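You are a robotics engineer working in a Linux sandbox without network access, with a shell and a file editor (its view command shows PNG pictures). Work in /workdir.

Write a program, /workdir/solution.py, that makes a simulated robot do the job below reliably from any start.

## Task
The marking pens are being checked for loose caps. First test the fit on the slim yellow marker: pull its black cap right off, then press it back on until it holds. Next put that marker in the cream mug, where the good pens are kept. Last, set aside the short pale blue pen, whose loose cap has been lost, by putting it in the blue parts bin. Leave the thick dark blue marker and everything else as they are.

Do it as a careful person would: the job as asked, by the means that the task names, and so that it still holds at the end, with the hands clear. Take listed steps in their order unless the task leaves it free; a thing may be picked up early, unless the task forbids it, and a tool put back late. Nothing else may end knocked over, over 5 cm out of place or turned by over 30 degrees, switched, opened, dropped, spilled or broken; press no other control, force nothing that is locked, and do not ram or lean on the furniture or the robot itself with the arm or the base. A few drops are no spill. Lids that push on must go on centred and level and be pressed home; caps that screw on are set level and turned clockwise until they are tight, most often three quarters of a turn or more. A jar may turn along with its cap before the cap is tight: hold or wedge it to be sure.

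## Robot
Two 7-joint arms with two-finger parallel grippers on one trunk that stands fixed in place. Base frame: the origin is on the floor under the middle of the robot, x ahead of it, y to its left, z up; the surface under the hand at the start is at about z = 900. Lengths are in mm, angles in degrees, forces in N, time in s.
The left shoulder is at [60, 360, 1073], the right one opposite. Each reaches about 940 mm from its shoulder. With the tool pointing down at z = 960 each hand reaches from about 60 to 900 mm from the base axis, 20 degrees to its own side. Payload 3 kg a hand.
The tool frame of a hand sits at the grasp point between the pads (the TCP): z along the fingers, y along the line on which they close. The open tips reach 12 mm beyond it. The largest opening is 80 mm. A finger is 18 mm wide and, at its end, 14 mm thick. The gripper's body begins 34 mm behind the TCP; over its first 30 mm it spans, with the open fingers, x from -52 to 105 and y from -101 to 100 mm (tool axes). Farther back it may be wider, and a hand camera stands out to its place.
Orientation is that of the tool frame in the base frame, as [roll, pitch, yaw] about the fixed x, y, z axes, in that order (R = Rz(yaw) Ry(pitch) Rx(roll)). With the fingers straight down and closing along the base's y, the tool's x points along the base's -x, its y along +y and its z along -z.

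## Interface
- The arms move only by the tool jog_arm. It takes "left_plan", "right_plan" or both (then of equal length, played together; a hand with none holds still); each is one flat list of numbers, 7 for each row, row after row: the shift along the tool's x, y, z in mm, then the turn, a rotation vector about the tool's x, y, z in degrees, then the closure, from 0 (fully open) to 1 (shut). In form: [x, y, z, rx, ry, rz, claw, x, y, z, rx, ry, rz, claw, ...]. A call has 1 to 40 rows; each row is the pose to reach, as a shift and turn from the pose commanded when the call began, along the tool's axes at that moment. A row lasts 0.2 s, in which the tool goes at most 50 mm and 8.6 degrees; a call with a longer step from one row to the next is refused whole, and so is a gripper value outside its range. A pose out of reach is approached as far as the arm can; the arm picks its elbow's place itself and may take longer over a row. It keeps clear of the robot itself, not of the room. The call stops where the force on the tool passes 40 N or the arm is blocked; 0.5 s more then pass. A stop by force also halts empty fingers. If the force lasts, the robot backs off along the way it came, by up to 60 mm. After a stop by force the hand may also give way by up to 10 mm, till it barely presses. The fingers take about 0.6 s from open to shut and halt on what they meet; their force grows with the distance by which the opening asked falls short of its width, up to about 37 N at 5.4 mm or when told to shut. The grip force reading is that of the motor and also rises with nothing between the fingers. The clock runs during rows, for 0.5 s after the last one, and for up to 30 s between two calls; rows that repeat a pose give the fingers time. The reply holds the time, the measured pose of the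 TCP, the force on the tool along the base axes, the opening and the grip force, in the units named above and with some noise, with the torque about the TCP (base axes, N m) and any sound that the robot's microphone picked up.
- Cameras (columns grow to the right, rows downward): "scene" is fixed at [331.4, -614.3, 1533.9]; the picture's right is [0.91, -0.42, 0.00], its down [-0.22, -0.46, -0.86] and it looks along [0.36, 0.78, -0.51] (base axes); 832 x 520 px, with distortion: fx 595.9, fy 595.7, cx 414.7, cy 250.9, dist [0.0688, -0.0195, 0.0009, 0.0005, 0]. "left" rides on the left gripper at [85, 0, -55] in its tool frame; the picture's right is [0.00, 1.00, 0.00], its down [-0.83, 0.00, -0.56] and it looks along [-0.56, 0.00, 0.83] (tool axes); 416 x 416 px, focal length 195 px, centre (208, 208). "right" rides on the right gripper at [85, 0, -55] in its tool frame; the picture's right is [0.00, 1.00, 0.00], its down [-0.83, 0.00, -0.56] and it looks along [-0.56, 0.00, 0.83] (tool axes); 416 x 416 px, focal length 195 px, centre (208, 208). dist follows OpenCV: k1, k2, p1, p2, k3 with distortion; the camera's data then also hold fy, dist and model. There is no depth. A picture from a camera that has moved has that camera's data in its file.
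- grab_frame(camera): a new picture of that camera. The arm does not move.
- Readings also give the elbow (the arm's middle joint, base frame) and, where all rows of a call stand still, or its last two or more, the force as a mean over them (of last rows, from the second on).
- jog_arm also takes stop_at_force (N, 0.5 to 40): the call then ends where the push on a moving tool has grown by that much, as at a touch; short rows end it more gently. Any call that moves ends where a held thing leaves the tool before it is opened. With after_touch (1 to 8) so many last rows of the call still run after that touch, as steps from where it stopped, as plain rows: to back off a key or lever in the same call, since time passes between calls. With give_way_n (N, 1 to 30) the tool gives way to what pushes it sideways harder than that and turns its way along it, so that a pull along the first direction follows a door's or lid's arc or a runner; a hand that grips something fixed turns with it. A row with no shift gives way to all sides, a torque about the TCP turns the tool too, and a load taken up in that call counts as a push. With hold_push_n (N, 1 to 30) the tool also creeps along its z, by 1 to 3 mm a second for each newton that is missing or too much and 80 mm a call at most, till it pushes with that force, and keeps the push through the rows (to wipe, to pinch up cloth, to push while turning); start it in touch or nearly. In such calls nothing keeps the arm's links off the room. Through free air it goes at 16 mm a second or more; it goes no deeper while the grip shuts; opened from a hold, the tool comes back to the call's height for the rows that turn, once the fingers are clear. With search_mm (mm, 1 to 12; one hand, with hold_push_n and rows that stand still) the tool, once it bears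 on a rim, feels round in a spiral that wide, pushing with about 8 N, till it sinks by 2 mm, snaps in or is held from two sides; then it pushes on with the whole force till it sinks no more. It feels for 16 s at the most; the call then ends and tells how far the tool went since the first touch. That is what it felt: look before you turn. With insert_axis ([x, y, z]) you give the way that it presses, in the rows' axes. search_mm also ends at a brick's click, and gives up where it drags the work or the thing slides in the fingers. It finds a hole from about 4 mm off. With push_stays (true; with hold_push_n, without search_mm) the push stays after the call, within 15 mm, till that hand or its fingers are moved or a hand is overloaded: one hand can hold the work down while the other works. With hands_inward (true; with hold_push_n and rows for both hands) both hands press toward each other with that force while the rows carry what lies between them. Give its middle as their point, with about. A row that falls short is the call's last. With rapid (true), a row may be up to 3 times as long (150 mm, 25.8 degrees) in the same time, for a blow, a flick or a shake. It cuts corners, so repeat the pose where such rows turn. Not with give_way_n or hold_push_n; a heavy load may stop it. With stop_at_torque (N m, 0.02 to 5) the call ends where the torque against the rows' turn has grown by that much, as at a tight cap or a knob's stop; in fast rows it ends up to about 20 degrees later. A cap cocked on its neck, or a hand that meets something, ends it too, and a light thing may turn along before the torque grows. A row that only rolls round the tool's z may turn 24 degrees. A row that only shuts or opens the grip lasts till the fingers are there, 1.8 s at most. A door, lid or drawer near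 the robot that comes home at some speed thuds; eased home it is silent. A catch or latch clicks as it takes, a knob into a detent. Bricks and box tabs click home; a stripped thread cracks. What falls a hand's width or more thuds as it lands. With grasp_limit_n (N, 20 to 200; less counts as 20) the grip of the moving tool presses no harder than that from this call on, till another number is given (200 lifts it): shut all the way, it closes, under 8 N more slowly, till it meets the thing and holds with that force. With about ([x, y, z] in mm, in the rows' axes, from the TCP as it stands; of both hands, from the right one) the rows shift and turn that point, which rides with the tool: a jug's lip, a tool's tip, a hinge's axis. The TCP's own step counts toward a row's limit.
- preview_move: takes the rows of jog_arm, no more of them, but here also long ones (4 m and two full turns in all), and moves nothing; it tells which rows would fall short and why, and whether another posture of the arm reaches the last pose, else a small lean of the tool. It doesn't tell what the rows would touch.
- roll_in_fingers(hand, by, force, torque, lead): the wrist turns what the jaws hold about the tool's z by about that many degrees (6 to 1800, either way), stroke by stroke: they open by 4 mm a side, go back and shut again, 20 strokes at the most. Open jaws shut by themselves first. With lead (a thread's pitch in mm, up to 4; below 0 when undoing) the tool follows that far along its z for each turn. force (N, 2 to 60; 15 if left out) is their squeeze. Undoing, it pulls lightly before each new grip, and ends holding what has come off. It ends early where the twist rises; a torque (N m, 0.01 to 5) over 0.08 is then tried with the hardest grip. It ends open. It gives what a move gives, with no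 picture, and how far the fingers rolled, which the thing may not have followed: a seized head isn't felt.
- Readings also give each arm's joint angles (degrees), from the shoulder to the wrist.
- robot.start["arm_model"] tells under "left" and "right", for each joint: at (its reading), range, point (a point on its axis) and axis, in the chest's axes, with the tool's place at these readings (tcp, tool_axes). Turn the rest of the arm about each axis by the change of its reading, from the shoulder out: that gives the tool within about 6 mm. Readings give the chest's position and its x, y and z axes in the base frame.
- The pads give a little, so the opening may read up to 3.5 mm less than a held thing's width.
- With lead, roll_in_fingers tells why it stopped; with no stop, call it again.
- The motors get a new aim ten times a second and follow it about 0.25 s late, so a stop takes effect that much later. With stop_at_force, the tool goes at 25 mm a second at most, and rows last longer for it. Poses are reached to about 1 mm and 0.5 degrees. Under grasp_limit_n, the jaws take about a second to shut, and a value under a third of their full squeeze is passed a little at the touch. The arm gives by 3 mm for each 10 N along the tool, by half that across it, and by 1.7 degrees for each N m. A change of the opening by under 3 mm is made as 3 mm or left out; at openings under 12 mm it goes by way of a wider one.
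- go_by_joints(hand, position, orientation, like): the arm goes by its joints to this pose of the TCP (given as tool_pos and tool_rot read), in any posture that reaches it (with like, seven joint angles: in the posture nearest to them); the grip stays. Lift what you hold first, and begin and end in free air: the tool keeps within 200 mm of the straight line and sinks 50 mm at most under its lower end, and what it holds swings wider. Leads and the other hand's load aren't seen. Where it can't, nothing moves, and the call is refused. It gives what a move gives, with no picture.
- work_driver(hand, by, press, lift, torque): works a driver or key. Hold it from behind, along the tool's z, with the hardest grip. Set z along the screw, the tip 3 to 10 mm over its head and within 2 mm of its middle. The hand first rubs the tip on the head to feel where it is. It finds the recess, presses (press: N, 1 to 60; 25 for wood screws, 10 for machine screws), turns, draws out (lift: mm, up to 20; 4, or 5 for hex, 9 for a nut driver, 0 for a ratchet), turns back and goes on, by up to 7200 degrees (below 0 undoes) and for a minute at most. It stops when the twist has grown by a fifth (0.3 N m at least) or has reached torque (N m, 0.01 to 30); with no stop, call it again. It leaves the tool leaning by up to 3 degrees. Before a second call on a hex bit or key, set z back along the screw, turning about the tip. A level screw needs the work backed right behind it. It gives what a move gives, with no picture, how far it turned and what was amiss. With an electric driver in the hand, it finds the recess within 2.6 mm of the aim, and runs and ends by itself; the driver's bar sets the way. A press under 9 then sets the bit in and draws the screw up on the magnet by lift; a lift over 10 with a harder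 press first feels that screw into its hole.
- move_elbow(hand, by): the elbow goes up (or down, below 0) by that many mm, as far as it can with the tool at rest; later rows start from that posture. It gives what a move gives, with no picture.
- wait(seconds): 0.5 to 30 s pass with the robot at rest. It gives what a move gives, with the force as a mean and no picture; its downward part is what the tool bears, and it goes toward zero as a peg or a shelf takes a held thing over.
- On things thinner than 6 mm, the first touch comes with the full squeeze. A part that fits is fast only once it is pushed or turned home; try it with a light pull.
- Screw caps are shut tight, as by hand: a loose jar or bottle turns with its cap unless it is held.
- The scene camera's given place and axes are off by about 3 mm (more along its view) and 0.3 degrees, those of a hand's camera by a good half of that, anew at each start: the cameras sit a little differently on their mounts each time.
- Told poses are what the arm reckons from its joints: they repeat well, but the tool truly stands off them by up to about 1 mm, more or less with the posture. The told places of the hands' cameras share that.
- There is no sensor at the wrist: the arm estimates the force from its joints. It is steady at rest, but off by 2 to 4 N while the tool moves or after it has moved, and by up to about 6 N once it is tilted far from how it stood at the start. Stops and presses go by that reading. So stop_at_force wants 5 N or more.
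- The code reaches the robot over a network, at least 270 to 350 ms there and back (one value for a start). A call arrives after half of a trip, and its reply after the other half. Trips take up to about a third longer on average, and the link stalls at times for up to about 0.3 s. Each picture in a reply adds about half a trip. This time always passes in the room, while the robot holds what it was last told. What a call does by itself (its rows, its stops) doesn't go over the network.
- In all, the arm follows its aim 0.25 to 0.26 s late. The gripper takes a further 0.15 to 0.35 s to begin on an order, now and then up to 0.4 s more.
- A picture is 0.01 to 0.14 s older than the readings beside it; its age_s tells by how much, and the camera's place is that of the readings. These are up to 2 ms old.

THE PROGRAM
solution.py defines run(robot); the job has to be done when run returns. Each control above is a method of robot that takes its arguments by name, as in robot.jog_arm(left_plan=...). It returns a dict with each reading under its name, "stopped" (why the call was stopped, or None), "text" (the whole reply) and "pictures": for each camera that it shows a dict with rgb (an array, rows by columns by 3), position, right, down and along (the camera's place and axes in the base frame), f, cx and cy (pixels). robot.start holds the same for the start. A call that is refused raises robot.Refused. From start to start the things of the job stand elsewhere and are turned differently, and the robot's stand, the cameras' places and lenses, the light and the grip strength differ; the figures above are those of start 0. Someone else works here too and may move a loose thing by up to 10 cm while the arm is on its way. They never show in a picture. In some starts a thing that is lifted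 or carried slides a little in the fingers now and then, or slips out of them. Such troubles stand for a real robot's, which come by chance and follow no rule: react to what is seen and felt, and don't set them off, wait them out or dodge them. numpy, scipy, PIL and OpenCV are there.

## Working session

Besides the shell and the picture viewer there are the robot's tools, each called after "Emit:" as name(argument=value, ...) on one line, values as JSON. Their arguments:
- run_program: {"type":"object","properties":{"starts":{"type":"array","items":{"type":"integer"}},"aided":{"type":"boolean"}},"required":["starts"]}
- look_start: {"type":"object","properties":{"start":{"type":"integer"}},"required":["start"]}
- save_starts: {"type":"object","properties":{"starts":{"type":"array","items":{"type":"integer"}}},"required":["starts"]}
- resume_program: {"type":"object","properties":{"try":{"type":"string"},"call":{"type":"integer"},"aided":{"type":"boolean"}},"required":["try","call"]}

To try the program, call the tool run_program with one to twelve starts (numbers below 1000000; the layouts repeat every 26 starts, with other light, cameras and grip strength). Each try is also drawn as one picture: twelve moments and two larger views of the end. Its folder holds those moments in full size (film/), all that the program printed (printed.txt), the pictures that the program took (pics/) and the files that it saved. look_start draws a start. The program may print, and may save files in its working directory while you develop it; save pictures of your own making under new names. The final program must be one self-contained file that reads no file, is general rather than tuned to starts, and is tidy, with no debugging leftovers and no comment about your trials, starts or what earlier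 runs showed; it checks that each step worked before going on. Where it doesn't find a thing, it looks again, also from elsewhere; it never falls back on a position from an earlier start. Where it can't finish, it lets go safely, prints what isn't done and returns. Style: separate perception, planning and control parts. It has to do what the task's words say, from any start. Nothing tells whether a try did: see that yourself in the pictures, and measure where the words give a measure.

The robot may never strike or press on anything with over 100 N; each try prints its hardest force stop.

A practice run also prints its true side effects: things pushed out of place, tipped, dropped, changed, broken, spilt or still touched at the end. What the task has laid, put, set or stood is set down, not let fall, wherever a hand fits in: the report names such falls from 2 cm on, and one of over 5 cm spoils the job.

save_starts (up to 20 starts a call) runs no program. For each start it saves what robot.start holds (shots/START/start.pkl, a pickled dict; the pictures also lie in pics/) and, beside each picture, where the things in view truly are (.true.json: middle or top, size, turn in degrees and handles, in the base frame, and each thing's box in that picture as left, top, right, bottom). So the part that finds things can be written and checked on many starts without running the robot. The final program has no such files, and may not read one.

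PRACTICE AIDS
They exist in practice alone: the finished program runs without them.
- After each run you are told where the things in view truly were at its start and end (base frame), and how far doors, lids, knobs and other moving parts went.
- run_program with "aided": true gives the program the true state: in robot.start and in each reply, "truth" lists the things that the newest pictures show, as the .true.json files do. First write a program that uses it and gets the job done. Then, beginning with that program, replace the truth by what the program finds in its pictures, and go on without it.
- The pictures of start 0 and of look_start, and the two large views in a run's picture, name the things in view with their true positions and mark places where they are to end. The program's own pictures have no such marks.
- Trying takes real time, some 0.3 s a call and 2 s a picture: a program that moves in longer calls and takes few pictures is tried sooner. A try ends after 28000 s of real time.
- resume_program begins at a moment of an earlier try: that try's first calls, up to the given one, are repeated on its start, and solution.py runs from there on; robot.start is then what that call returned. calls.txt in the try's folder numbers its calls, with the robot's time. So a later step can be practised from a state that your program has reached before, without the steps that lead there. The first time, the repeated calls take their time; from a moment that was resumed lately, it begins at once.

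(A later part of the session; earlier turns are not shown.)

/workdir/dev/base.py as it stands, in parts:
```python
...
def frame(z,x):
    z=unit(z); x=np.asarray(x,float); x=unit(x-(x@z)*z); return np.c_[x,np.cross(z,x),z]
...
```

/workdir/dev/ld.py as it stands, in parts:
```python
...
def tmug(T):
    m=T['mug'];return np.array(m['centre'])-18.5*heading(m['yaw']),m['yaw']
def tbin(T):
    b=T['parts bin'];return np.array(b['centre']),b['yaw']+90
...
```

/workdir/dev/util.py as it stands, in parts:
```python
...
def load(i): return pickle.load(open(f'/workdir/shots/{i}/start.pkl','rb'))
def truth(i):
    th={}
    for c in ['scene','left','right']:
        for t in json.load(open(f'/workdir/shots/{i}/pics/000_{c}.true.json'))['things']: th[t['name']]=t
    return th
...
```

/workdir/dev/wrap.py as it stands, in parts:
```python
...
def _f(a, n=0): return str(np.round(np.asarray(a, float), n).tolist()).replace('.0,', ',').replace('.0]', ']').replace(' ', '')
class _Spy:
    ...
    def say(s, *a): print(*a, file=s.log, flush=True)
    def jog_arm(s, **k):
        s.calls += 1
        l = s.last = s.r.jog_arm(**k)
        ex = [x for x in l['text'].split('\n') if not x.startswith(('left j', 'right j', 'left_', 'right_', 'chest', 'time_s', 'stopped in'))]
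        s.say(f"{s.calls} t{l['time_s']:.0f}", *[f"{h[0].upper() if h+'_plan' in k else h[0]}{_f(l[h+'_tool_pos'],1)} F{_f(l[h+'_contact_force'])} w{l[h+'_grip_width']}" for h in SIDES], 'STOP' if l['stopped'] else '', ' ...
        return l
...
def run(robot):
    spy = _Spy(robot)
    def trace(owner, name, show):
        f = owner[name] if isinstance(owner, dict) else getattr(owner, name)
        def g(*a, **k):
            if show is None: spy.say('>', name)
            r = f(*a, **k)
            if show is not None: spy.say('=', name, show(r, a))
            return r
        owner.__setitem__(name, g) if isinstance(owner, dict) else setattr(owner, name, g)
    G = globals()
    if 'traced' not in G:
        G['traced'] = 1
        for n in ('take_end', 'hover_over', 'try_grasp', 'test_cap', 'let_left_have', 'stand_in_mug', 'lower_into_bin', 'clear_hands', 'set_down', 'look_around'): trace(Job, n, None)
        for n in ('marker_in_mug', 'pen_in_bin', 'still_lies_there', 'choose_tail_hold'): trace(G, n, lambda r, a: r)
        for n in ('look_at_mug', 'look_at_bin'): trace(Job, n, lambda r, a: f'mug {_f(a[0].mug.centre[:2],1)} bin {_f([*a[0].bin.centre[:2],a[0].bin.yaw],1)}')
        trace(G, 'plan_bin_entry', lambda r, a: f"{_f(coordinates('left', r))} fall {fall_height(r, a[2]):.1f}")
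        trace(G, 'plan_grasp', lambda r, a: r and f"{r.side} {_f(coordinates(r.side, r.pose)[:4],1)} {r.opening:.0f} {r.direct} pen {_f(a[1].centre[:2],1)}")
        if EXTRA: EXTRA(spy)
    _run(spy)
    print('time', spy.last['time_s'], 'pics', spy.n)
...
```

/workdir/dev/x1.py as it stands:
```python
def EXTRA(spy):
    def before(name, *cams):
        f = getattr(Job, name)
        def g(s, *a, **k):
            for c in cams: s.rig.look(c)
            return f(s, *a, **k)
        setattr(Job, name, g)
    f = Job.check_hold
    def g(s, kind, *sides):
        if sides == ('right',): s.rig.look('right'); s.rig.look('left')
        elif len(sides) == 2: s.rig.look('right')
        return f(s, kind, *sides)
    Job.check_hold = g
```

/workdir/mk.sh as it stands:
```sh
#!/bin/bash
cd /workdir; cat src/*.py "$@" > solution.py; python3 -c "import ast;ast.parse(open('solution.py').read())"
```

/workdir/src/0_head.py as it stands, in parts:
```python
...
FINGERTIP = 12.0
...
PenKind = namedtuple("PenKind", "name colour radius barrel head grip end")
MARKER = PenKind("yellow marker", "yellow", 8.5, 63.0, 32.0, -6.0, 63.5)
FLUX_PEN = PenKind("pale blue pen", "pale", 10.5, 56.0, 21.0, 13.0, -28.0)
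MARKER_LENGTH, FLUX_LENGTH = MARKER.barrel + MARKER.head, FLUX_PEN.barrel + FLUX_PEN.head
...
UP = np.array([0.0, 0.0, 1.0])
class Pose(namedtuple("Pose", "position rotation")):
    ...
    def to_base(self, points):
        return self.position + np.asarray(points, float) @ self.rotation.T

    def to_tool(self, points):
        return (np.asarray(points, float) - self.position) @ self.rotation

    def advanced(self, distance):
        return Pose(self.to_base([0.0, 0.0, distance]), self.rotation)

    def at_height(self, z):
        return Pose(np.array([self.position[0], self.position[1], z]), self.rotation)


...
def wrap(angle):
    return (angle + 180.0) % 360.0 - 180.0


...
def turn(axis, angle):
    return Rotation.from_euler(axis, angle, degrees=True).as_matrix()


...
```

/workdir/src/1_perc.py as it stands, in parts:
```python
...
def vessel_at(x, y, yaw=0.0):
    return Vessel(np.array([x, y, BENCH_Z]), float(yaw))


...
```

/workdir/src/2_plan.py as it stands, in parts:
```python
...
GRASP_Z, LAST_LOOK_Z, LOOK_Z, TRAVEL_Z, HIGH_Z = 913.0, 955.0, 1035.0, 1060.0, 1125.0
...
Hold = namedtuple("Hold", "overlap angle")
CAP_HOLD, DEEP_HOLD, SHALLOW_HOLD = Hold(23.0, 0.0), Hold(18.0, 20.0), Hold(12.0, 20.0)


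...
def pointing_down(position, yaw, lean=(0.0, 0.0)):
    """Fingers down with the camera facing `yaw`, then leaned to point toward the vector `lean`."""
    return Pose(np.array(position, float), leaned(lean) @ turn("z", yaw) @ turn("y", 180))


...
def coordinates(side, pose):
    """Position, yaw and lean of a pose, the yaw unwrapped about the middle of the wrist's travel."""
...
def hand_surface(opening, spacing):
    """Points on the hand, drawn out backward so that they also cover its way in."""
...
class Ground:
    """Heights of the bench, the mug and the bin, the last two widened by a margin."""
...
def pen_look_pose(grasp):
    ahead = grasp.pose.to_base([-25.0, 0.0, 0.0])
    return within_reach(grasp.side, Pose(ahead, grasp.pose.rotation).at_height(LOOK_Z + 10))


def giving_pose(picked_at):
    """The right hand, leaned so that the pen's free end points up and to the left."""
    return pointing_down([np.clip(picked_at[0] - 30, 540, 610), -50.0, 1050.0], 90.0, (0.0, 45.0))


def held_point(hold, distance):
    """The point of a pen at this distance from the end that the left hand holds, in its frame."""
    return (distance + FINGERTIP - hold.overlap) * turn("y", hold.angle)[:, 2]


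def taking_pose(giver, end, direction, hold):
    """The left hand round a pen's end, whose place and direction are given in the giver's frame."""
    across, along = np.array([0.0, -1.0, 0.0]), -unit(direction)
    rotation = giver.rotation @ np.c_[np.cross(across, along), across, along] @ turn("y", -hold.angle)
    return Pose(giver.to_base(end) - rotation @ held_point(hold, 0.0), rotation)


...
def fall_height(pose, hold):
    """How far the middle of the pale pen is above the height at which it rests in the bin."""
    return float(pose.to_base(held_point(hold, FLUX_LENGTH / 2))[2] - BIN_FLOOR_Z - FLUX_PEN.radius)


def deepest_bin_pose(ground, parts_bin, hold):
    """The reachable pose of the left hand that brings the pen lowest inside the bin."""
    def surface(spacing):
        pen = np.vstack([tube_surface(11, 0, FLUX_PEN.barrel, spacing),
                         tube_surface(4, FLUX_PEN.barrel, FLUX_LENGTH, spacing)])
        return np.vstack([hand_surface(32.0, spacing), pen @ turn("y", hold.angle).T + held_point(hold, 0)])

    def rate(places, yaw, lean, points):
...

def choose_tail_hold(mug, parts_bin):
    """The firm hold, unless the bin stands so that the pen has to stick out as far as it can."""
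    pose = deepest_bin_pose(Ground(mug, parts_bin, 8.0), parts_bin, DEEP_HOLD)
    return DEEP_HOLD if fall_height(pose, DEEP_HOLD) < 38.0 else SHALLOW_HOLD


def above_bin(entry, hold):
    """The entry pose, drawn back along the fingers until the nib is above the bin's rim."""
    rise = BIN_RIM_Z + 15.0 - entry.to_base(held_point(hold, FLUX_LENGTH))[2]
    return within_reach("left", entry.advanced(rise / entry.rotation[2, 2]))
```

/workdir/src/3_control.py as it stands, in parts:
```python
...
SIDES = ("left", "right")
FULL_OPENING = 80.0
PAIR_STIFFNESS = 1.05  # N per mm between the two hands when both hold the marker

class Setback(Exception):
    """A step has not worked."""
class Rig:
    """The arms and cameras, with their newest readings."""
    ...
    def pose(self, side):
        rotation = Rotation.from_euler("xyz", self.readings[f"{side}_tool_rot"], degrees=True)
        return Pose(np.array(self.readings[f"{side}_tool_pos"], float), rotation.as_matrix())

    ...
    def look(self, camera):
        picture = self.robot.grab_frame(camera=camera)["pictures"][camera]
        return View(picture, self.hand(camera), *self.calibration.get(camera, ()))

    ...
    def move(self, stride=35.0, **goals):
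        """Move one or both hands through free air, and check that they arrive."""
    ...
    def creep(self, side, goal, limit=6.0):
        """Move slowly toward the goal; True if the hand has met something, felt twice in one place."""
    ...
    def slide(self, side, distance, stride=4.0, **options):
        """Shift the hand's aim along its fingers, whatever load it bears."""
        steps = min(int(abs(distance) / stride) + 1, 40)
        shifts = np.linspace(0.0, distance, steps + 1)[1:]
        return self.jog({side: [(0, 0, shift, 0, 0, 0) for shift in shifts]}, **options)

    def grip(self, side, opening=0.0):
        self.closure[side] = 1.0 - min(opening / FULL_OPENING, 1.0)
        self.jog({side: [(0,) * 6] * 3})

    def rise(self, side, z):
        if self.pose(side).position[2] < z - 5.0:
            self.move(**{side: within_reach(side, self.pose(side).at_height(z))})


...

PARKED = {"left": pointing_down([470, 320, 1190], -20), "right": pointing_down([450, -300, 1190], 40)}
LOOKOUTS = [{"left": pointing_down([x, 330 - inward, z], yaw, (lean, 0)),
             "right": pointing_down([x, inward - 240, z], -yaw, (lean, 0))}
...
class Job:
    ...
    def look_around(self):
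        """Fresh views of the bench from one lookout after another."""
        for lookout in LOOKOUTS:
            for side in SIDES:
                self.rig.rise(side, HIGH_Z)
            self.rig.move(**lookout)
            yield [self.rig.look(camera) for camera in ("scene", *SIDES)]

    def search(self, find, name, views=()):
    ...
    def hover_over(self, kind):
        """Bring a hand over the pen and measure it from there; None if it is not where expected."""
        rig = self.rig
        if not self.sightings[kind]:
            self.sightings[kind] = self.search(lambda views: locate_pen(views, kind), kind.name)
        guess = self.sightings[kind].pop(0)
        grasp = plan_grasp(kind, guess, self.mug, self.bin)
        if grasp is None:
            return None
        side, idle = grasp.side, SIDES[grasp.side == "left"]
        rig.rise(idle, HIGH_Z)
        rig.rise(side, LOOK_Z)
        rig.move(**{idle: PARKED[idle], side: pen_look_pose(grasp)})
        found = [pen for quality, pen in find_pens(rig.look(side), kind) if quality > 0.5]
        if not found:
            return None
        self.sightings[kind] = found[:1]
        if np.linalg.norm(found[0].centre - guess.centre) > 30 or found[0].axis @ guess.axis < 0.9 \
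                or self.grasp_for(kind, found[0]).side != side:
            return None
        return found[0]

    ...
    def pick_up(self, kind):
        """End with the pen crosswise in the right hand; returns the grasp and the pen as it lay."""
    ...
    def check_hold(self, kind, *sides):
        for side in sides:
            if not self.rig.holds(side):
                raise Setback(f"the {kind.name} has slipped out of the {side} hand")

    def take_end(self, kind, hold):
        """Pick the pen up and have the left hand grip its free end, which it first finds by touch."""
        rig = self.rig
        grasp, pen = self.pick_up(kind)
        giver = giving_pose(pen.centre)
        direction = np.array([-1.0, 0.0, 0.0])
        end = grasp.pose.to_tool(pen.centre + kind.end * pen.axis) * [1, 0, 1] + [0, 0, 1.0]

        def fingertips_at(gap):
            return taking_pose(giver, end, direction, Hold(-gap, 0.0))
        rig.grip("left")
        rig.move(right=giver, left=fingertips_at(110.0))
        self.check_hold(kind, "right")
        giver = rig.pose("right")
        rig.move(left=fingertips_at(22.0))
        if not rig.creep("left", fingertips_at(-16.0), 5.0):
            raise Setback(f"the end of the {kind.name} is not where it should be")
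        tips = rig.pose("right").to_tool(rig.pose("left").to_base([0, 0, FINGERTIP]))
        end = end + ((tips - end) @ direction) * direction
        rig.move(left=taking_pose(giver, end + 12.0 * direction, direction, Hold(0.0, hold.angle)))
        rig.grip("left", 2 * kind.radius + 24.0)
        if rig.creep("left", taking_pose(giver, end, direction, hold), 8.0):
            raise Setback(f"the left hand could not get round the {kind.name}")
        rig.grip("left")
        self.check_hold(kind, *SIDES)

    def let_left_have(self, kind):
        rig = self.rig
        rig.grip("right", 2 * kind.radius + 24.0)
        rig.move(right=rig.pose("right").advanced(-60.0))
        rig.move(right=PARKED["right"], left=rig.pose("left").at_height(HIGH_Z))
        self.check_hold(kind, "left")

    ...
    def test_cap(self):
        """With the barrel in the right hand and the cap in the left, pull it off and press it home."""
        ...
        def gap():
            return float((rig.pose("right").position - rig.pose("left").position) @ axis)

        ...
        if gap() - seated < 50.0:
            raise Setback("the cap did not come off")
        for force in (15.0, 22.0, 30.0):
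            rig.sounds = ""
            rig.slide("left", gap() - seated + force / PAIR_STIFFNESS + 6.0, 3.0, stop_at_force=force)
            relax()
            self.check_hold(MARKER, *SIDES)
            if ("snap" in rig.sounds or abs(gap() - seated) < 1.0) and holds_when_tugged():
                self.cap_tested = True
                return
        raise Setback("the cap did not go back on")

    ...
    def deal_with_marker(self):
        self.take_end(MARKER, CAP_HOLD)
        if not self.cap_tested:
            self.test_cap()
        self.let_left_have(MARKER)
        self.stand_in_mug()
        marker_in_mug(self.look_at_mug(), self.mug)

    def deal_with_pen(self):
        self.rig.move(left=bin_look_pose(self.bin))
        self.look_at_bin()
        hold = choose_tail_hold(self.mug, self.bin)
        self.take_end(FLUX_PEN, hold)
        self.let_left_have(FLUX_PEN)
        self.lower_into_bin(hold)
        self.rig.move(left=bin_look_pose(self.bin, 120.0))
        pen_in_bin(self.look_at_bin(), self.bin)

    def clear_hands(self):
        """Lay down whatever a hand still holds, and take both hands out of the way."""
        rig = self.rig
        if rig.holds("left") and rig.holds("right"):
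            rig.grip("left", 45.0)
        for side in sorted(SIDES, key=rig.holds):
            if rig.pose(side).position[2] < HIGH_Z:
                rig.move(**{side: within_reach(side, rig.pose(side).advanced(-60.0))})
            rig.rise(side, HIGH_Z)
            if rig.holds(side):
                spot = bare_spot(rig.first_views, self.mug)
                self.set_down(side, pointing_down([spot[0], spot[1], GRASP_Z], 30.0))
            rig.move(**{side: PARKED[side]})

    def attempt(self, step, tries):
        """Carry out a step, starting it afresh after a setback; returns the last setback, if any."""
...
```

View /workdir/dev/z.png

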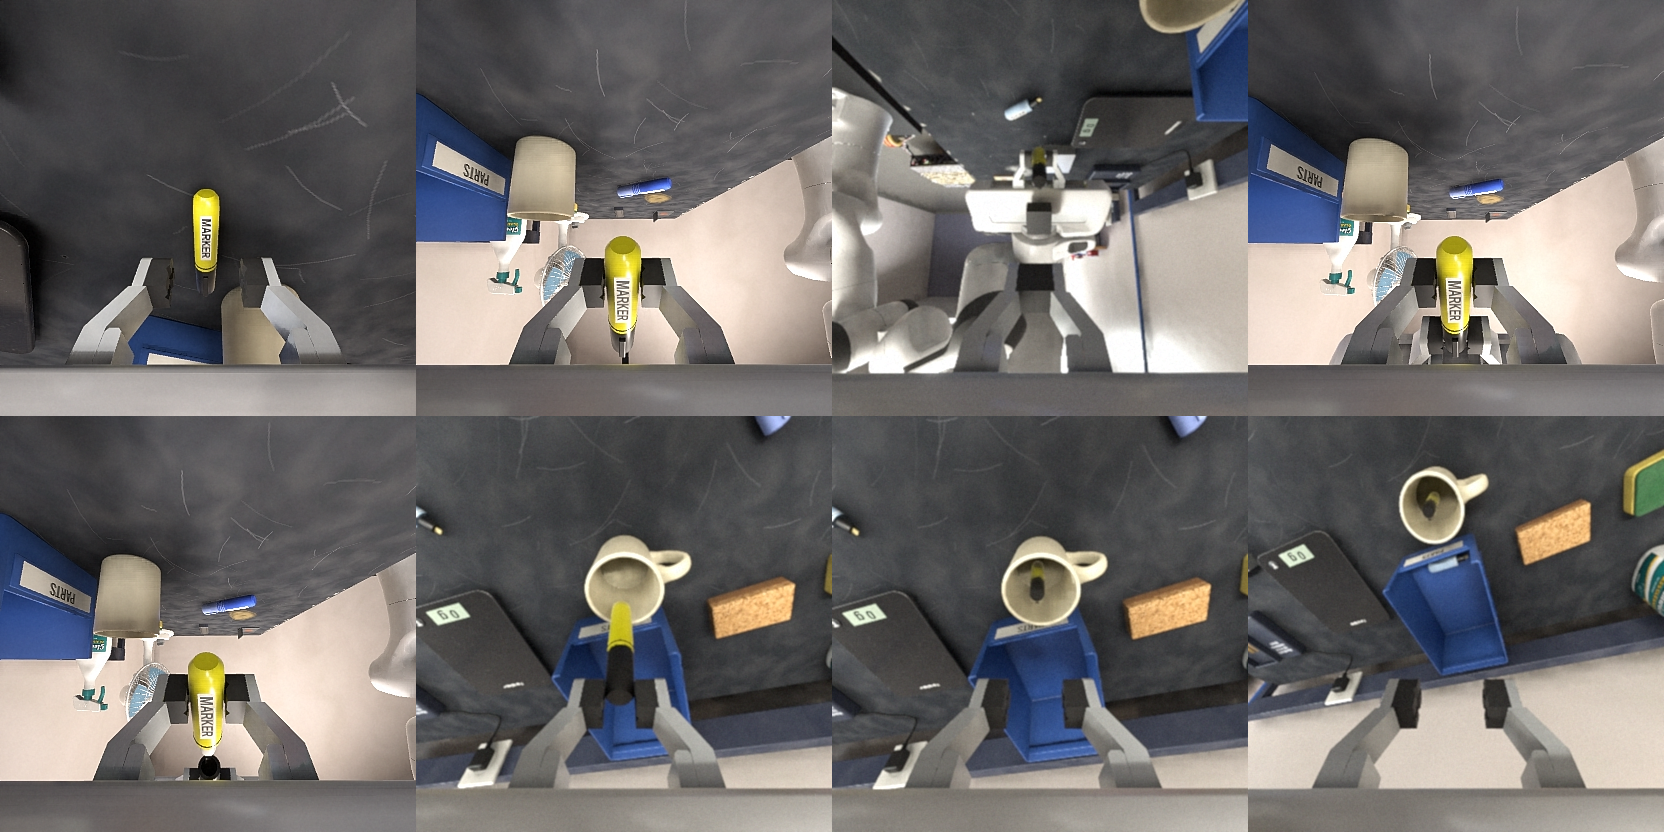

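```bash
cd /workdir && python3 - <<'E'
def sub(f,*pairs):
    s=open(f).read()
    for a,b in pairs:
        assert s.count(a)==1,(s.count(a),a)
        s=s.replace(a,b)
    open(f,'w').write(s)
open('dev/sub.py','w').write('''def sub(f,*pairs):
    f='/workdir/'+f
    s=open(f).read()
    for a,b in pairs:
        assert s.count(a)==1,(s.count(a),a)
        s=s.replace(a,b)
    open(f,'w').write(s)
def between(f,a,b,new):
    f='/workdir/'+f
    s=open(f).read();i=s.index(a);j=s.index(b,i) if b else len(s)
    open(f,'w').write(s[:i]+new+s[j:])
''')
import sys;sys.path.insert(0,'dev')
from sub import *
sub('src/0_head.py',('56.0, 21.0, 13.0, -28.0','56.0, 21.0, 17.0, -28.0'),('63.0, 32.0, -6.0, 63.5','63.0, 33.0, -6.0, 64.5'))
sub('src/2_plan.py',('CAP_HOLD, DEEP_HOLD, SHALLOW_HOLD = Hold(23.0, 0.0), Hold(18.0, 20.0), Hold(12.0, 20.0)\n',
 'CAP_HOLD = Hold(27.0, 0.0)\nTAIL_HOLDS = [Hold(25.0, 0.0), Hold(18.0, 0.0), Hold(11.0, 0.0), Hold(11.0, 35.0)]\n'),
('''        return np.vstack([hand_surface(32.0, spacing), pen @ turn("y", hold.angle).T + held_point(hold, 0)])
''','''        pen = pen @ turn("y", hold.angle).T + held_point(hold, 0)
        edge = np.array([held_point(hold, FLUX_PEN.barrel) + [11, 0, 0], nib_offset + [4, 0, 0]])
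        way_in = edge[:, None] - np.outer(np.arange(0, 150, spacing), UP)
        return np.vstack([hand_surface(32.0, spacing), pen, *way_in])
'''))
between('src/2_plan.py','def choose_tail_hold','def above_bin','''def choose_tail_hold(mug, parts_bin):
    """The firmest hold that brings the pen well down into the bin, or else the one that does best."""
    ground, falls = Ground(mug, parts_bin, 6.0), {}
    for hold in TAIL_HOLDS:
        falls[hold] = fall_height(deepest_bin_pose(ground, parts_bin, hold), hold)
        if falls[hold] < 39.0:
            break
    return min(falls, key=falls.get)


''')
sub('src/3_control.py',
('''    def rise(self, side, z):''','''    def park(self, side):
        """Take an empty hand up and out of the way, with the arm in its resting posture."""
        if np.linalg.norm(self.pose(side).position - PARKED[side].position) < 10.0:
            return
        self.rise(side, HIGH_Z)
        angles = Rotation.from_matrix(PARKED[side].rotation).as_euler("xyz", degrees=True)
        try:
            self.readings = self.robot.go_by_joints(
                hand=side, position=PARKED[side].position.tolist(), orientation=angles.tolist(),
                like=self.robot.start[f"{side}_joint angles"])
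        except self.robot.Refused:
            self.move(**{side: PARKED[side]})

    def rise(self, side, z):'''),
('''PARKED = {"left": pointing_down([470, 320, 1190], -20), "right": pointing_down([450, -300, 1190], 40)}
''',''),
('''PAIR_STIFFNESS =''','''PARKED = {"left": pointing_down([480, 300, 1260], 0), "right": pointing_down([440, -210, 1320], 0)}
PAIR_STIFFNESS ='''),
('''        for lookout in LOOKOUTS:
            for side in SIDES:
                self.rig.rise(side, HIGH_Z)
            self.rig.move(**lookout)
''','''        for side in SIDES:
            self.rig.park(side)
        for lookout in (PARKED, *LOOKOUTS):
            self.rig.move(**lookout)
'''),
('''        rig.rise(idle, HIGH_Z)
        rig.rise(side, LOOK_Z)
        rig.move(**{idle: PARKED[idle], side: pen_look_pose(grasp)})
''','''        rig.park(idle)
        rig.rise(side, LOOK_Z)
        rig.move(**{side: pen_look_pose(grasp)})
'''),
('''        rig.move(right=PARKED["right"], left=rig.pose("left").at_height(HIGH_Z))
''','''        rig.move(right=rig.pose("right").advanced(-90.0), left=rig.pose("left").at_height(HIGH_Z))
        rig.park("right")
'''),
('''            rig.move(**{side: PARKED[side]})

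    def attempt''','''            rig.park(side)

    def attempt'''),
('''        self.take_end(MARKER, CAP_HOLD)
        if not self.cap_tested:
            self.test_cap()
''','''        end = self.take_end(MARKER, self.present(MARKER), CAP_HOLD)
        if not self.cap_tested:
            slid = self.test_cap()
            if abs(slid) > 3.0:
                self.rig.grip("left", 40.0)
                self.rig.slide("left", -CAP_HOLD.overlap - 25.0, 20.0)
                self.take_end(MARKER, end + [-slid / 2, 0.0, 0.0], CAP_HOLD)
'''),
('''        self.take_end(FLUX_PEN, hold)
''','''        self.take_end(FLUX_PEN, self.present(FLUX_PEN), hold)
'''),
('''                self.cap_tested = True
                return
''','''                self.cap_tested = True
                return gap() - seated
'''))
between('src/3_control.py','    def take_end','    def let_left_have','''    def present(self, kind):
        """Pick the pen up and hold it out to the left hand; returns its free end in the right's frame."""
        grasp, pen = self.pick_up(kind)
        giver = giving_pose(pen.centre)
        end = grasp.pose.to_tool(pen.centre + kind.end * pen.axis) * [1, 0, 1]
        self.rig.move(right=giver, left=taking_pose(giver, end, POINTING, Hold(-110.0, 0.0)))
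        self.check_hold(kind, "right")
        return end

    def take_end(self, kind, end, hold):
        """Find the pen's free end by touch and grip it with the left hand; returns the end as felt."""
        rig = self.rig

        def left_at(overlap, angle=0.0):
            return taking_pose(rig.pose("right"), end, POINTING, Hold(overlap, angle))
        rig.grip("left")
        rig.move(left=left_at(-22.0))
        if not rig.creep("left", left_at(18.0), 5.0):
            raise Setback(f"the end of the {kind.name} is not where it should be")
        tips = rig.pose("right").to_tool(rig.pose("left").to_base([0, 0, FINGERTIP]))
        end = end + ((tips - end) @ POINTING) * POINTING
        rig.move(left=left_at(-14.0, hold.angle))
        rig.grip("left", 2 * kind.radius + 24.0)
        if rig.creep("left", left_at(*hold), 8.0):
            raise Setback(f"the left hand could not get round the {kind.name}")
        rig.grip("left")
        self.check_hold(kind, *SIDES)
        return end

''')
sub('src/3_control.py',('''LOOKOUTS = [''','''POINTING = np.array([-1.0, 0.0, 0.0])
LOOKOUTS = ['''))
sub('dev/wrap.py',('''    def jog_arm(s, **k):
        s.calls += 1
        l = s.last = s.r.jog_arm(**k)
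''','''    def go_by_joints(s, **k): return s.jog_arm('go_by_joints', **k)
    def jog_arm(s, name='jog_arm', **k):
        s.calls += 1
        try: l = s.last = getattr(s.r, name)(**k)
        except s.Refused as e: s.say('REFUSED', name, e); raise
        if name != 'jog_arm': s.say(name, k['hand'], _f(l[k['hand']+'_joint angles']))
'''),("'take_end', 'hover_over'","'present', 'take_end', 'hover_over'"),(", 'look_around')",")"),
("""t += f" {x['name']} in {h} {_f(p,1)} tilt{x['tilt']};\"""","""t += f" {x['name'].split()[-1]}@{h[0]}{_f(p,1)}t{x['tilt']}\""""))
E
cat > dev/t8.py <<'E'
from ld import *
for i in map(int,sys.argv[1:]):
    T=truth(i);c,y=tmug(T);mug=vessel_at(c[0],c[1],y);c,y=tbin(T);b=vessel_at(c[0],c[1],y)
    s=f'{i} '
    for h in TAIL_HOLDS:
        p=deepest_bin_pose(Ground(mug,b,6),b,h);c=coordinates('left',p)
        s+=f"{h.overlap:.0f}/{h.angle:.0f}: {fall_height(p,h):.0f} uv{((p.position-b.centre)@turn('z',b.yaw))[:2].round()} y{c[3]:.0f} l{c[4:].round()}; "
        if fall_height(p,h)<39:break
    print(s.replace('. ',' ').replace('.]',']'),flush=True)
E
cd dev; (python3 t8.py 7 8 15 0 12 23 > o1.txt 2>&1 &  python3 t8.py 20 13 21 24 9 14 > o2.txt 2>&1; wait); cat o1.txt o2.txt; ../mk.sh dev/wrap.py dev/x1.py
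```

```text
7 25/0: 48 uv[-49 -34] y-76 l[35 -5]; 18/0: 42 uv[-30 -31] y-77 l[ 26 -13]; 11/0: 36 uv[-30 -31] y-77 l[ 26 -13]; 
8 25/0: 55 uv[ 80 -20] y-181 l[ 9 -0]; 18/0: 48 uv[ 80 -20] y-181 l[ 9 -0]; 11/0: 41 uv[ 80 -20] y-181 l[ 9 -0]; 11/35: 47 uv[ 56 -20] y-40 l[10 -7]; 
15 25/0: 59 uv[78  6] y-14 l[15 -4]; 18/0: 52 uv[78  6] y-14 l[15 -4]; 11/0: 46 uv[78  6] y-14 l[15 -4]; 11/35: 58 uv[ 60 -22] y-64 l[ 18 -14]; 
0 25/0: 31 uv[-25  30] y-86 l[17 -5]; 
12 25/0: 27 uv[-57  28] y-78 l[18 12]; 
23 25/0: 27 uv[-56  28] y-83 l[17 10]; 
20 25/0: 63 uv[-100   -8] y-2 l[ 36 -11]; 18/0: 58 uv[-100   -8] y-2 l[ 36 -11]; 11/0: 52 uv[-100   -8] y-2 l[ 36 -11]; 11/35: 59 uv[-115  -11] y42 l[ 33 -19]; 
13 25/0: 41 uv[-76 -22] y3 l[ 18 -14]; 18/0: 35 uv[-76 -22] y3 l[ 18 -14]; 
21 25/0: 40 uv[-24  22] y3 l[ 19 -12]; 18/0: 34 uv[-24  22] y3 l[ 19 -12]; 
24 25/0: 38 uv[-16  32] y-1 l[ 13 -13]; 
9 25/0: 25 uv[-57  28] y-126 l[23 17]; 
14 25/0: 26 uv[-56  16] y-115 l[19 18]; 
```

```bash
cd /workdir && cat >> dev/x1.py <<'E'
ALLOWED_FALL = 60.0
TAIL_HOLDS = TAIL_HOLDS[:3]
_grip = Rig.grip
def _g(s, side, opening=0.0):
    if opening == 32.0: s.look('left')
    _grip(s, side, opening)
Rig.grip = _g
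E
./mk.sh dev/wrap.py dev/x1.py
```

```text
(no output)
```

Emit:
run_program(starts=[20,15,8,7], aided=true)

```text
start 20: the program ran to its end; ended at 188 s after 80 calls; force stops 0; side effects: flux pen was let fall 5 cm into its place; picture: runs/009_start20/film.png
truly, at the start (base frame, mm): bullet marker middle [660.0, 68.0, 908.0], turned -90.0 degrees; mug middle [720.0, 200.0, 947.0], turned -1.0 degrees; flux pen middle [582.0, -79.0, 910.0], turned -67.0 degrees; parts bin middle [956.0, 99.0, 962.0], turned 177.0 degrees; paint marker middle [567.0, 299.0, 912.0], turned -91.0 degrees; paint marker cap middle [605.0, 323.0, 912.0], turned -136.0 degrees; aluminium block middle [660.0, -290.0, 915.0], turned -90.0 degrees; bullet marker cap middle [692.0, 83.0, 908.0], turned -134.0 degrees; kitchen scale tare button middle [714.0, -185.0, 919.0], slid to -0.0 (shut 0.0, open 2.0)
truly, at the end (base frame, mm): bullet marker middle [701.0, 202.0, 951.0], turned 134.0 degrees; mug middle [720.0, 200.0, 947.0], turned -1.0 degrees; flux pen middle [936.0, 184.0, 914.0], turned 79.0 degrees; parts bin middle [956.0, 99.0, 962.0], turned 177.0 degrees; paint marker middle [567.0, 299.0, 912.0], turned -91.0 degrees; bullet marker cap middle [701.0, 202.0, 986.0], turned 134.0 degrees; paint marker cap middle [605.0, 323.0, 912.0], turned -136.0 degrees
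truly, parts that move: kitchen scale tare button slides from 0 (shut) to 2 (open) mm: -0 at the start, -0 to -0 on the way, -0 at the end; spray bottle trigger turns from 0 (shut) to 20 (open) degrees: -0 at the start, -0 to -0 on the way, -0 at the end
Done.
time 188.1 pics 19

start 15: the program ran to its end; ended at 203 s after 83 calls; force stops 0; side effects: flux pen was let fall 4 cm into its place; picture: runs/009_start15/film.png
truly, at the start (base frame, mm): bullet marker middle [710.0, 18.0, 908.0], turned -90.0 degrees; mug middle [694.0, 387.0, 947.0], turned 116.0 degrees; flux pen middle [632.0, -129.0, 910.0], turned -67.0 degrees; parts bin middle [937.0, 70.0, 962.0], turned 75.0 degrees; kitchen scale tare button middle [764.0, -235.0, 919.0], slid to -0.0 (shut 0.0, open 2.0); aluminium block middle [710.0, -340.0, 915.0], turned -90.0 degrees; paint marker middle [617.0, 249.0, 912.0], turned -91.0 degrees; kitchen scale middle [850.0, -180.0, 909.0], turned -90.0 degrees; paint marker cap middle [655.0, 273.0, 912.0], turned -136.0 degrees
truly, at the end (base frame, mm): bullet marker middle [706.0, 370.0, 951.0], turned 135.0 degrees; mug middle [694.0, 387.0, 947.0], turned 116.0 degrees; flux pen middle [875.0, 110.0, 914.0], turned 56.0 degrees; parts bin middle [937.0, 70.0, 962.0], turned 75.0 degrees; bullet marker cap middle [706.0, 370.0, 986.0], turned 135.0 degrees; paint marker middle [617.0, 249.0, 912.0], turned -91.0 degrees; paint marker cap middle [655.0, 273.0, 912.0], turned -136.0 degrees
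truly, parts that move: kitchen scale tare button slides from 0 (shut) to 2 (open) mm: -0 at the start, -0 to -0 on the way, -0 at the end; spray bottle trigger turns from 0 (shut) to 20 (open) degrees: -0 at the start, -0 to -0 on the way, -0 at the end; desk fan vanes turns from 0 (shut) to 180 (open) degrees: 0 at the start, 0 to 0 on the way, 0 at the end; desk fan speed dial turns from 0 (shut) to 120 (open) degrees: 0 at the start, 0 to 0 on the way, 0 at the end
Done.
time 202.4 pics 19

start 8: the program ran to its end; ended at 366 s after 156 calls; force stops 0; side effects: flux pen was let fall 3 cm into its place; picture: runs/009_start8/film.png
truly, at the start (base frame, mm): bullet marker middle [660.0, -32.0, 908.0], turned -90.0 degrees; mug middle [585.0, 372.0, 947.0], turned 153.0 degrees; flux pen middle [582.0, -179.0, 910.0], turned -67.0 degrees; parts bin middle [892.0, 54.0, 962.0], turned 91.0 degrees; paint marker middle [567.0, 199.0, 912.0], turned -91.0 degrees; paint marker cap middle [605.0, 223.0, 912.0], turned -136.0 degrees; kitchen scale tare button middle [714.0, -285.0, 919.0], slid to -0.0 (shut 0.0, open 2.0); bullet marker cap middle [692.0, -17.0, 908.0], turned -134.0 degrees
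truly, at the end (base frame, mm): mug middle [585.0, 372.0, 947.0], turned 153.0 degrees; flux pen middle [821.0, 78.0, 914.0], turned -111.0 degrees; parts bin middle [892.0, 54.0, 962.0], turned 91.0 degrees; bullet marker cap middle [597.0, 368.0, 986.0], turned -46.0 degrees; paint marker middle [567.0, 199.0, 912.0], turned -91.0 degrees; paint marker cap middle [605.0, 223.0, 912.0], turned -136.0 degrees
truly, parts that move: kitchen scale tare button slides from 0 (shut) to 2 (open) mm: -0 at the start, -0 to -0 on the way, -0 at the end; spray bottle trigger turns from 0 (shut) to 20 (open) degrees: -0 at the start, -0 to -0 on the way, -0 at the end; desk fan vanes turns from 0 (shut) to 180 (open) degrees: 0 at the start, 0 to 0 on the way, 0 at the end; desk fan speed dial turns from 0 (shut) to 120 (open) degrees: 0 at the start, 0 to 0 on the way, 0 at the end
Setback: the end of the yellow marker is not where it should be.
Setback: a move was stopped (stopped in row 17 (right hand): the held thing left the tool; the commanded pose is now the measured one).
Setback: a move was stopped (stopped in row 14 (right hand): the held thing left the tool; the commanded pose is now the measured one).
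Done.
time 366.2 pics 39

start 7: the program ran to its end; ended at 193 s after 81 calls; force stops 0; side effects: none; picture: runs/009_start7/film.png
truly, at the start (base frame, mm): bullet marker middle [660.0, 18.0, 908.0], turned -90.0 degrees; mug middle [654.0, 372.0, 947.0], turned 5.0 degrees; flux pen middle [582.0, -129.0, 910.0], turned -67.0 degrees; parts bin middle [875.0, 36.0, 962.0], turned 99.0 degrees; kitchen scale tare button middle [714.0, -235.0, 919.0], slid to -0.0 (shut 0.0, open 2.0); paint marker middle [567.0, 249.0, 912.0], turned -91.0 degrees; aluminium block middle [660.0, -340.0, 915.0], turned -90.0 degrees; paint marker cap middle [605.0, 273.0, 912.0], turned -136.0 degrees; kitchen scale middle [800.0, -180.0, 909.0], turned -90.0 degrees; bullet marker cap middle [692.0, 33.0, 908.0], turned -134.0 degrees
truly, at the end (base frame, mm): bullet marker middle [637.0, 371.0, 951.0], turned 136.0 degrees; mug middle [654.0, 372.0, 947.0], turned 5.0 degrees; flux pen middle [938.0, 82.0, 914.0], turned -84.0 degrees; parts bin middle [875.0, 36.0, 962.0], turned 99.0 degrees; bullet marker cap middle [637.0, 371.0, 986.0], turned 136.0 degrees; paint marker middle [567.0, 249.0, 912.0], turned -91.0 degrees; paint marker cap middle [605.0, 273.0, 912.0], turned -136.0 degrees
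truly, parts that move: kitchen scale tare button slides from 0 (shut) to 2 (open) mm: -0 at the start, -0 to -0 on the way, -0 at the end; spray bottle trigger turns from 0 (shut) to 20 (open) degrees: -0 at the start, -0 to -0 on the way, -0 at the end; desk fan vanes turns from 0 (shut) to 180 (open) degrees: 0 at the start, 0 to 0 on the way, 0 at the end; desk fan speed dial turns from 0 (shut) to 120 (open) degrees: 0 at the start, 0 to 0 on the way, 0 at the end
Done.
time 192.4 pics 19
```

```bash
cd /workdir; for r in runs/009*; do echo $r; grep -E "@|plan_bin|choose|heard|still|REFUS|reach|in_" $r/log.txt | sed -E 's/ F\[[^]]*\]//g' | cut -c1-150; grep -A6 "plan_bin_entry" $r/log.txt | grep -E "^[0-9]+ t" | sed -E 's/ r\[.*w[0-9.]+//' ; done
```

```text
runs/009_start15
= still_lies_there True
14 PIC p04_right  marker@r[-20.4,-0.1,4.4]t45 cap@r[-55.7,-1,4.5]t45
15 PIC p05_left  marker@r[-19.6,-0.1,5.1]t45 cap@r[-55.7,-1,4.5]t45
24 PIC p06_right  marker@l[-0.5,0.5,37.7]t45 marker@r[-20,-0.3,4.5]t45 cap@l[-0.4,0.2,2.3]t45 cap@r[-55.4,-0.2,4.5]t45
25 t52 L[611.1,34.3,1129.2] w16.4 r[610.8,-52.4,1049.1] w17.9  heard: pop
26 PIC p07_right  marker@r[-20,-0.2,4.6]t45 cap@l[-0.1,-0.1,3.2]t45
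27 t58 L[612,-11.4,1083.8] w16.4 r[611.5,-55.6,1046.4] w17.9 STOP heard: snap
29 PIC p08_right  marker@l[-0.4,-0.1,37.5]t45 marker@r[-20.2,-0.1,4.4]t45 cap@l[-0.4,-0.2,2.2]t45 cap@r[-55.5,0,4.3]t45
> stand_in_mug
37 PIC p09_left  marker@l[-1.6,-0.6,38.9]t1 cap@l[-1,0,2.9]t1
= marker_in_mug 492.12103271484375
= choose_tail_hold Hold(overlap=11.0, angle=0.0)
= still_lies_there True
58 PIC p14_right  pen@r[-6.6,-0.7,2.4]t135
59 PIC p15_left  pen@r[-6.6,0.3,2.4]t135
68 PIC p16_right  pen@l[0.4,0.1,40]t135 pen@r[-6.9,-0.2,2.9]t135
= plan_bin_entry [869,109,998,-200,15,-6] fall 46.1
74 PIC p17_left  pen@l[0,-0.4,41.1]t165
77 PIC p18_left  pen@l[-0.4,-0.4,40.1]t164
= pen_in_bin 13.68088436126709
73 t177 L[836.3,120.8,1113.5] F[-1,-1,2] w22.6  
75 t184 L[870.2,106.6,996.6] F[-0,0,2] w22.6 STOP 
76 t186 L[869.7,106.3,996.6] F[-0,-0,2] w22.6 STOP 
runs/009_start20
= still_lies_there True
14 PIC p04_right  marker@r[-20,-0.5,4.7]t45 cap@r[-55.4,0.6,4.7]t45
15 PIC p05_left  marker@r[-20,0.5,3.3]t46 cap@r[-56.1,0.6,4]t46
24 PIC p06_right  marker@l[-0.1,0.4,37.9]t46 marker@r[-19.5,-0.2,4]t46 cap@l[0.6,0.4,1.8]t46 cap@r[-55.6,-0.1,4.6]t46
25 t54 L[610.8,33,1127.9] w16.3 r[610.6,-52.7,1048.4] w17.9  heard: pop
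26 PIC p07_right  marker@r[-20.7,-0.3,4.2]t46 cap@l[0.6,0.2,2.1]t46
27 t60 L[611.7,-13.7,1082.4] w16.3 r[611.6,-57.6,1045] w17.9 STOP heard: snap
28 PIC p08_right  marker@l[0.1,0.3,37.3]t46 marker@r[-20.2,-0.3,4.6]t46 cap@l[0.8,0.3,1.2]t46 cap@r[-56.3,-0.1,5.1]t46
> stand_in_mug
36 PIC p09_left  marker@l[0.7,-0.6,36.5]t1 cap@l[0.6,-0.6,0.5]t1
= marker_in_mug 458.5527038574219
= choose_tail_hold Hold(overlap=11.0, angle=0.0)
= still_lies_there True
57 PIC p14_right  pen@r[-7,0,2.5]t135
58 PIC p15_left  pen@r[-7,0,2.5]t135
67 PIC p16_right  pen@l[-1.1,-0.4,40.7]t135 pen@r[-6.6,0.4,2]t135
= plan_bin_entry [949,195,996,-6,36,-3] fall 50.3
73 PIC p17_left  pen@l[-0.2,-0.7,40.8]t144
75 PIC p18_left  pen@l[-0.8,0.2,40.7]t144
76 t180 L[951.9,195.6,992.4] w32.7 r[440.4,-209.6,1320.3] w45.2  heard: thud
= pen_in_bin 7.465038299560547
72 t171 L[871.1,199.5,1102] F[2,-3,-2] w22.4  
74 t178 L[951.6,195.7,992.5] F[2,-1,-1] w22.4  
76 t180 L[951.9,195.6,992.4] F[3,-2,-2] w32.7  heard: thud
runs/009_start7
= still_lies_there True
14 PIC p04_right  marker@r[-19,-0.2,4.8]t45 cap@r[-55.1,-1.2,4.3]t45
15 PIC p05_left  marker@r[-19,-0.2,4.8]t45 cap@r[-54.3,-1.2,5]t45
24 PIC p06_right  marker@l[-0.6,0.3,36.5]t45 marker@r[-19.4,-0.1,4.2]t45 cap@l[0.3,0.4,0.4]t45 cap@r[-55.4,-0.1,5]t45
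25 t52 L[610.6,33.5,1127.7] w16.3 r[611,-51.6,1048.2] w18.2  heard: pop
26 PIC p07_right  marker@r[-20.1,-0,4.9]t45 cap@l[0.1,0.4,0.8]t45
27 t58 L[611.6,-13,1081] w16.3 r[611.9,-55.7,1044.5] w18.2 STOP heard: snap
29 PIC p08_right  marker@l[-0.2,0.2,36.1]t45 marker@r[-19.9,0.1,4.8]t45 cap@l[-0.1,0.2,0.8]t45 cap@r[-55.3,-0,4.9]t45
> stand_in_mug
37 PIC p09_left  marker@l[-0.9,0.4,35.8]t0 cap@l[0.1,-0.2,0.8]t0
= marker_in_mug 405.3813171386719
= choose_tail_hold Hold(overlap=11.0, angle=0.0)
= still_lies_there True
58 PIC p14_right  pen@r[-5.6,0.1,3.2]t135
59 PIC p15_left  pen@r[-6.3,0.1,3.9]t135
68 PIC p16_right  pen@l[1.6,-0.3,39.7]t135 pen@r[-6.5,-0.1,3.7]t135
= plan_bin_entry [919,77,983,-77,35,-7] fall 37.0
74 PIC p17_left  pen@l[1.8,-0.1,40.3]t145
76 PIC p18_left  pen@l[0.3,-0.2,39.2]t145
= pen_in_bin 322.14373779296875
73 t173 L[833.2,93.8,1102.2] F[-2,-1,0] w22.7  
75 t181 L[921.6,76.8,979] F[-1,0,-0] w22.7  
77 t183 L[921.3,76.4,979.3] F[-1,-0,0] w31.7  
runs/009_start8
= still_lies_there True
= still_lies_there True
39 PIC p11_right  marker@r[-20.4,0.1,4.3]t45 cap@r[-55.8,1.1,4.4]t45
40 PIC p12_left  marker@r[-20.4,0.1,4.3]t45 cap@r[-55.8,1.1,4.4]t45
49 PIC p13_right  marker@l[-0.1,-0.1,37.3]t45 marker@r[-20,0.2,4.6]t45 cap@l[-0.1,-0.4,2]t45 cap@r[-55.4,0.4,4.7]t45
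50 t96 L[590.1,33.2,1127.7] w16.3 r[590.1,-52,1048.1] w17.9  heard: pop
51 PIC p14_right  marker@r[-19.7,0.2,4.3]t45 cap@l[-0.4,-0.1,1.3]t45
52 t103 L[590.7,-11.2,1082.9] w16.3 r[590.4,-54.5,1045.9] w17.9 STOP heard: snap
54 PIC p15_right  marker@l[-0.1,-0.6,37.3]t45 marker@r[-19.8,0.7,4.5]t45 cap@l[-0.1,-0.7,1.9]t45 cap@r[-55.2,0.9,4.4]t45
59 PIC p16_right  marker@l[-0.6,-0.7,37.1]t45 marker@r[-19.8,0.4,4.2]t45 cap@l[-0.7,-0.7,1.7]t45 cap@r[-55.1,0.9,3.9]t45
> stand_in_mug
67 PIC p17_left  marker@l[-0.1,-0.5,37]t0 cap@l[-0.1,-0.4,2]t0
= marker_in_mug 371.3406677246094
= choose_tail_hold Hold(overlap=11.0, angle=0.0)
= still_lies_there True
87 t186 L[526.6,124.2,1188.1] w27.4 R[550.4,-80.6,1046.6] w0.0 STOP heard: thud
= choose_tail_hold Hold(overlap=11.0, angle=0.0)
= still_lies_there True
109 t242 L[530.2,112.8,1184.2] w27.4 R[545.3,-65.1,1047.1] w0.0 STOP heard: thud
= choose_tail_hold Hold(overlap=11.0, angle=0.0)
= still_lies_there True
132 PIC p34_right  pen@r[-5.6,-0.4,2.5]t135
133 PIC p35_left  pen@r[-4.9,-0.4,1.8]t135
142 PIC p36_right  pen@l[0,-0.1,39.2]t135 pen@r[-5.6,-0.2,2.5]t135
= plan_bin_entry [831,74,995,-20,10,-4] fall 42.7
148 PIC p37_left  pen@l[0.3,-0.9,38]t169
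151 PIC p38_left  pen@l[1.1,-0.8,38.5]t169
= pen_in_bin 120.23621368408203
147 t348 L[809.5,81.3,1117.3] F[0,2,-1] w22.4  
149 t355 L[831.1,73.4,993.5] F[1,1,2] w22.4 STOP 
150 t356 L[831.3,73.6,993] F[-1,3,5] w22.4  
```

```bash
cd /workdir && sed -n '17,48p' runs/009_start8/log.txt | sed -E 's/ F\[[^]]*\]//g' | cut -c1-130; grep -B4 -A22 -m1 "R\[550.4" runs/009_start8/log.txt | sed -E 's/ F\[[^]]*\]//g' | cut -c1-130; cat > dev/pm.py <<'E'
import pickle,cv2,numpy as np,sys,glob
# pm.py run ncols numbers...
r,n=sys.argv[1],int(sys.argv[2]);ims=[]
for k in sys.argv[3:]:
    rr=r
    if ':' in k: rr,k=k.split(':')
    f=glob.glob(f'/workdir/runs/{rr}/p{int(k):02d}_*.pkl')[0];im=pickle.load(open(f,'rb'))['pic']['rgb'][:,:,::-1].copy()
    if im.shape[0]!=416: im=cv2.resize(im,(666,416))[:,125:541].copy()
    cv2.putText(im,rr[4:]+' '+f.split('/')[-1][:-4],(4,410),0,.5,(0,255,255));ims.append(im)
while len(ims)%n: ims.append(ims[0]*0)
cv2.imwrite('/workdir/dev/z.png',np.vstack([np.hstack(ims[i:i+n]) for i in range(0,len(ims),n)]))
E
python3 dev/pm.py 009_start8 4 4 5 8 39 009_start15:18 009_start15:19 009_start20:18 009_start20:19
```

```text
9 PIC p03_right 
= still_lies_there True
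10 t23 l[479.8,300,1259.9] w80.2 R[641.7,-39.9,913.6] w35.3  
11 t25 l[479.7,300.1,1259.9] w80.2 R[642.2,-39.7,914] w17.9  
12 t27 l[480,300,1259.9] w80.2 R[641.6,-39.5,1034] w17.9  
13 t31 L[609.7,89.1,1182.2] w80.2 R[610.7,-49.7,1050.5] w17.9  
14 PIC p04_right 
15 PIC p05_left 
> take_end
16 t33 L[609.6,89.3,1182.2] w80.2 r[610.6,-49.7,1050.5] w0.0 STOP 
17 t35 L[610.5,27.3,1121.1] w0.0 r[610.6,-50.2,1050.6] w0.0  
18 t37 L[611.1,-1.5,1092.2] w0.0 r[610.6,-49.7,1050.6] w0.0  
> clear_hands
19 t39 L[610.3,40.9,1134.8] w0.0 r[610.7,-49.8,1050.5] w0.0  
go_by_joints left [3,-24,4,115,2,88,6]
20 t42 l[479.9,300.5,1260.1] w0.0 r[610.6,-49.5,1050.5] w0.0  
21 t43 l[480.3,300.2,1259.9] w0.0 R[610.7,-92.4,1092.8] w0.0  
22 t44 l[480.3,300,1260] w0.0 R[610.9,-92.1,1125.2] w0.0  
go_by_joints right [16,-24,4,106,2,97,20]
23 t48 l[480,300.1,1260] w0.0 r[439.9,-210.2,1320] w0.0  
> present
> hover_over
24 t49 L[480.1,300.2,1260.1] w0.0 R[440,-209.6,1319.9] w0.0  
25 PIC p06_scene 
26 PIC p07_left 
27 PIC p08_right 
= plan_grasp right [625,-108.2,913,-67.3] 35 True pen [627.3,-113.7]
28 t55 l[480,300.1,1260.2] w0.0 R[634.9,-131,1045.5] w0.0  
29 PIC p09_right 
= plan_grasp right [618,-108.3,913,-67.6] 35 True pen [620.3,-113.9]
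= plan_grasp right [618,-108.3,913,-67.6] 35 True pen [620.3,-113.9]
> try_grasp
= still_lies_there True
84 t178 l[480,299.8,1259.9] w27.4 R[584,-177.9,912.7] w38.0  
85 t180 l[480.1,299.8,1259.9] w27.4 R[584,-178,912.8] w22.4  
86 t181 l[480.3,299.8,1259.8] w27.4 R[583.3,-178.3,1034.6] w22.4  
87 t186 L[526.6,124.2,1188.1] w27.4 R[550.4,-80.6,1046.6] w0.0 STOP heard: thud
> clear_hands
go_by_joints left [3,-23,4,115,2,88,7]
88 t188 l[480.1,300.4,1260] w27.4 r[550.3,-80.5,1046.8] w0.0  
89 t190 l[480.4,300.3,1260] w27.4 R[550.3,-114.4,1095.9] w0.0  
90 t191 l[480.3,300.3,1260.1] w27.4 R[550.3,-114.6,1125.4] w0.0  
go_by_joints right [16,-24,4,106,2,97,20]
91 t195 l[480.3,300.2,1260] w27.4 r[440.1,-210,1319.8] w0.0  
92 t198 L[730.5,114.9,1230.5] w27.4 r[440.1,-210.5,1320.1] w0.0  
93 PIC p22_left 
= look_at_bin mug [602.1,366.8] bin [891.6,57.9,181.8]
= choose_tail_hold Hold(overlap=11.0, angle=0.0)
> present
> hover_over
go_by_joints left [4,-24,4,115,2,88,6]
94 t213 l[479.4,300.3,1259.9] w27.4 r[440.1,-209.8,1319.7] w0.0  
95 t214 L[480.7,300,1259.7] w27.4 R[439.8,-210.1,1319.8] w0.0  
96 PIC p23_scene 
97 PIC p24_left 
98 PIC p25_right 
= plan_grasp right [572.1,-136.1,913,150.3] 39 True pen [557.3,-127.7]
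99 t222 l[480.5,299.9,1259.9] w27.4 R[541.3,-132.1,1068.8] w0.0  
100 t223 l[480.8,300.1,1259.7] w27.4 R[550.9,-123.3,1044.9] w0.0  
```

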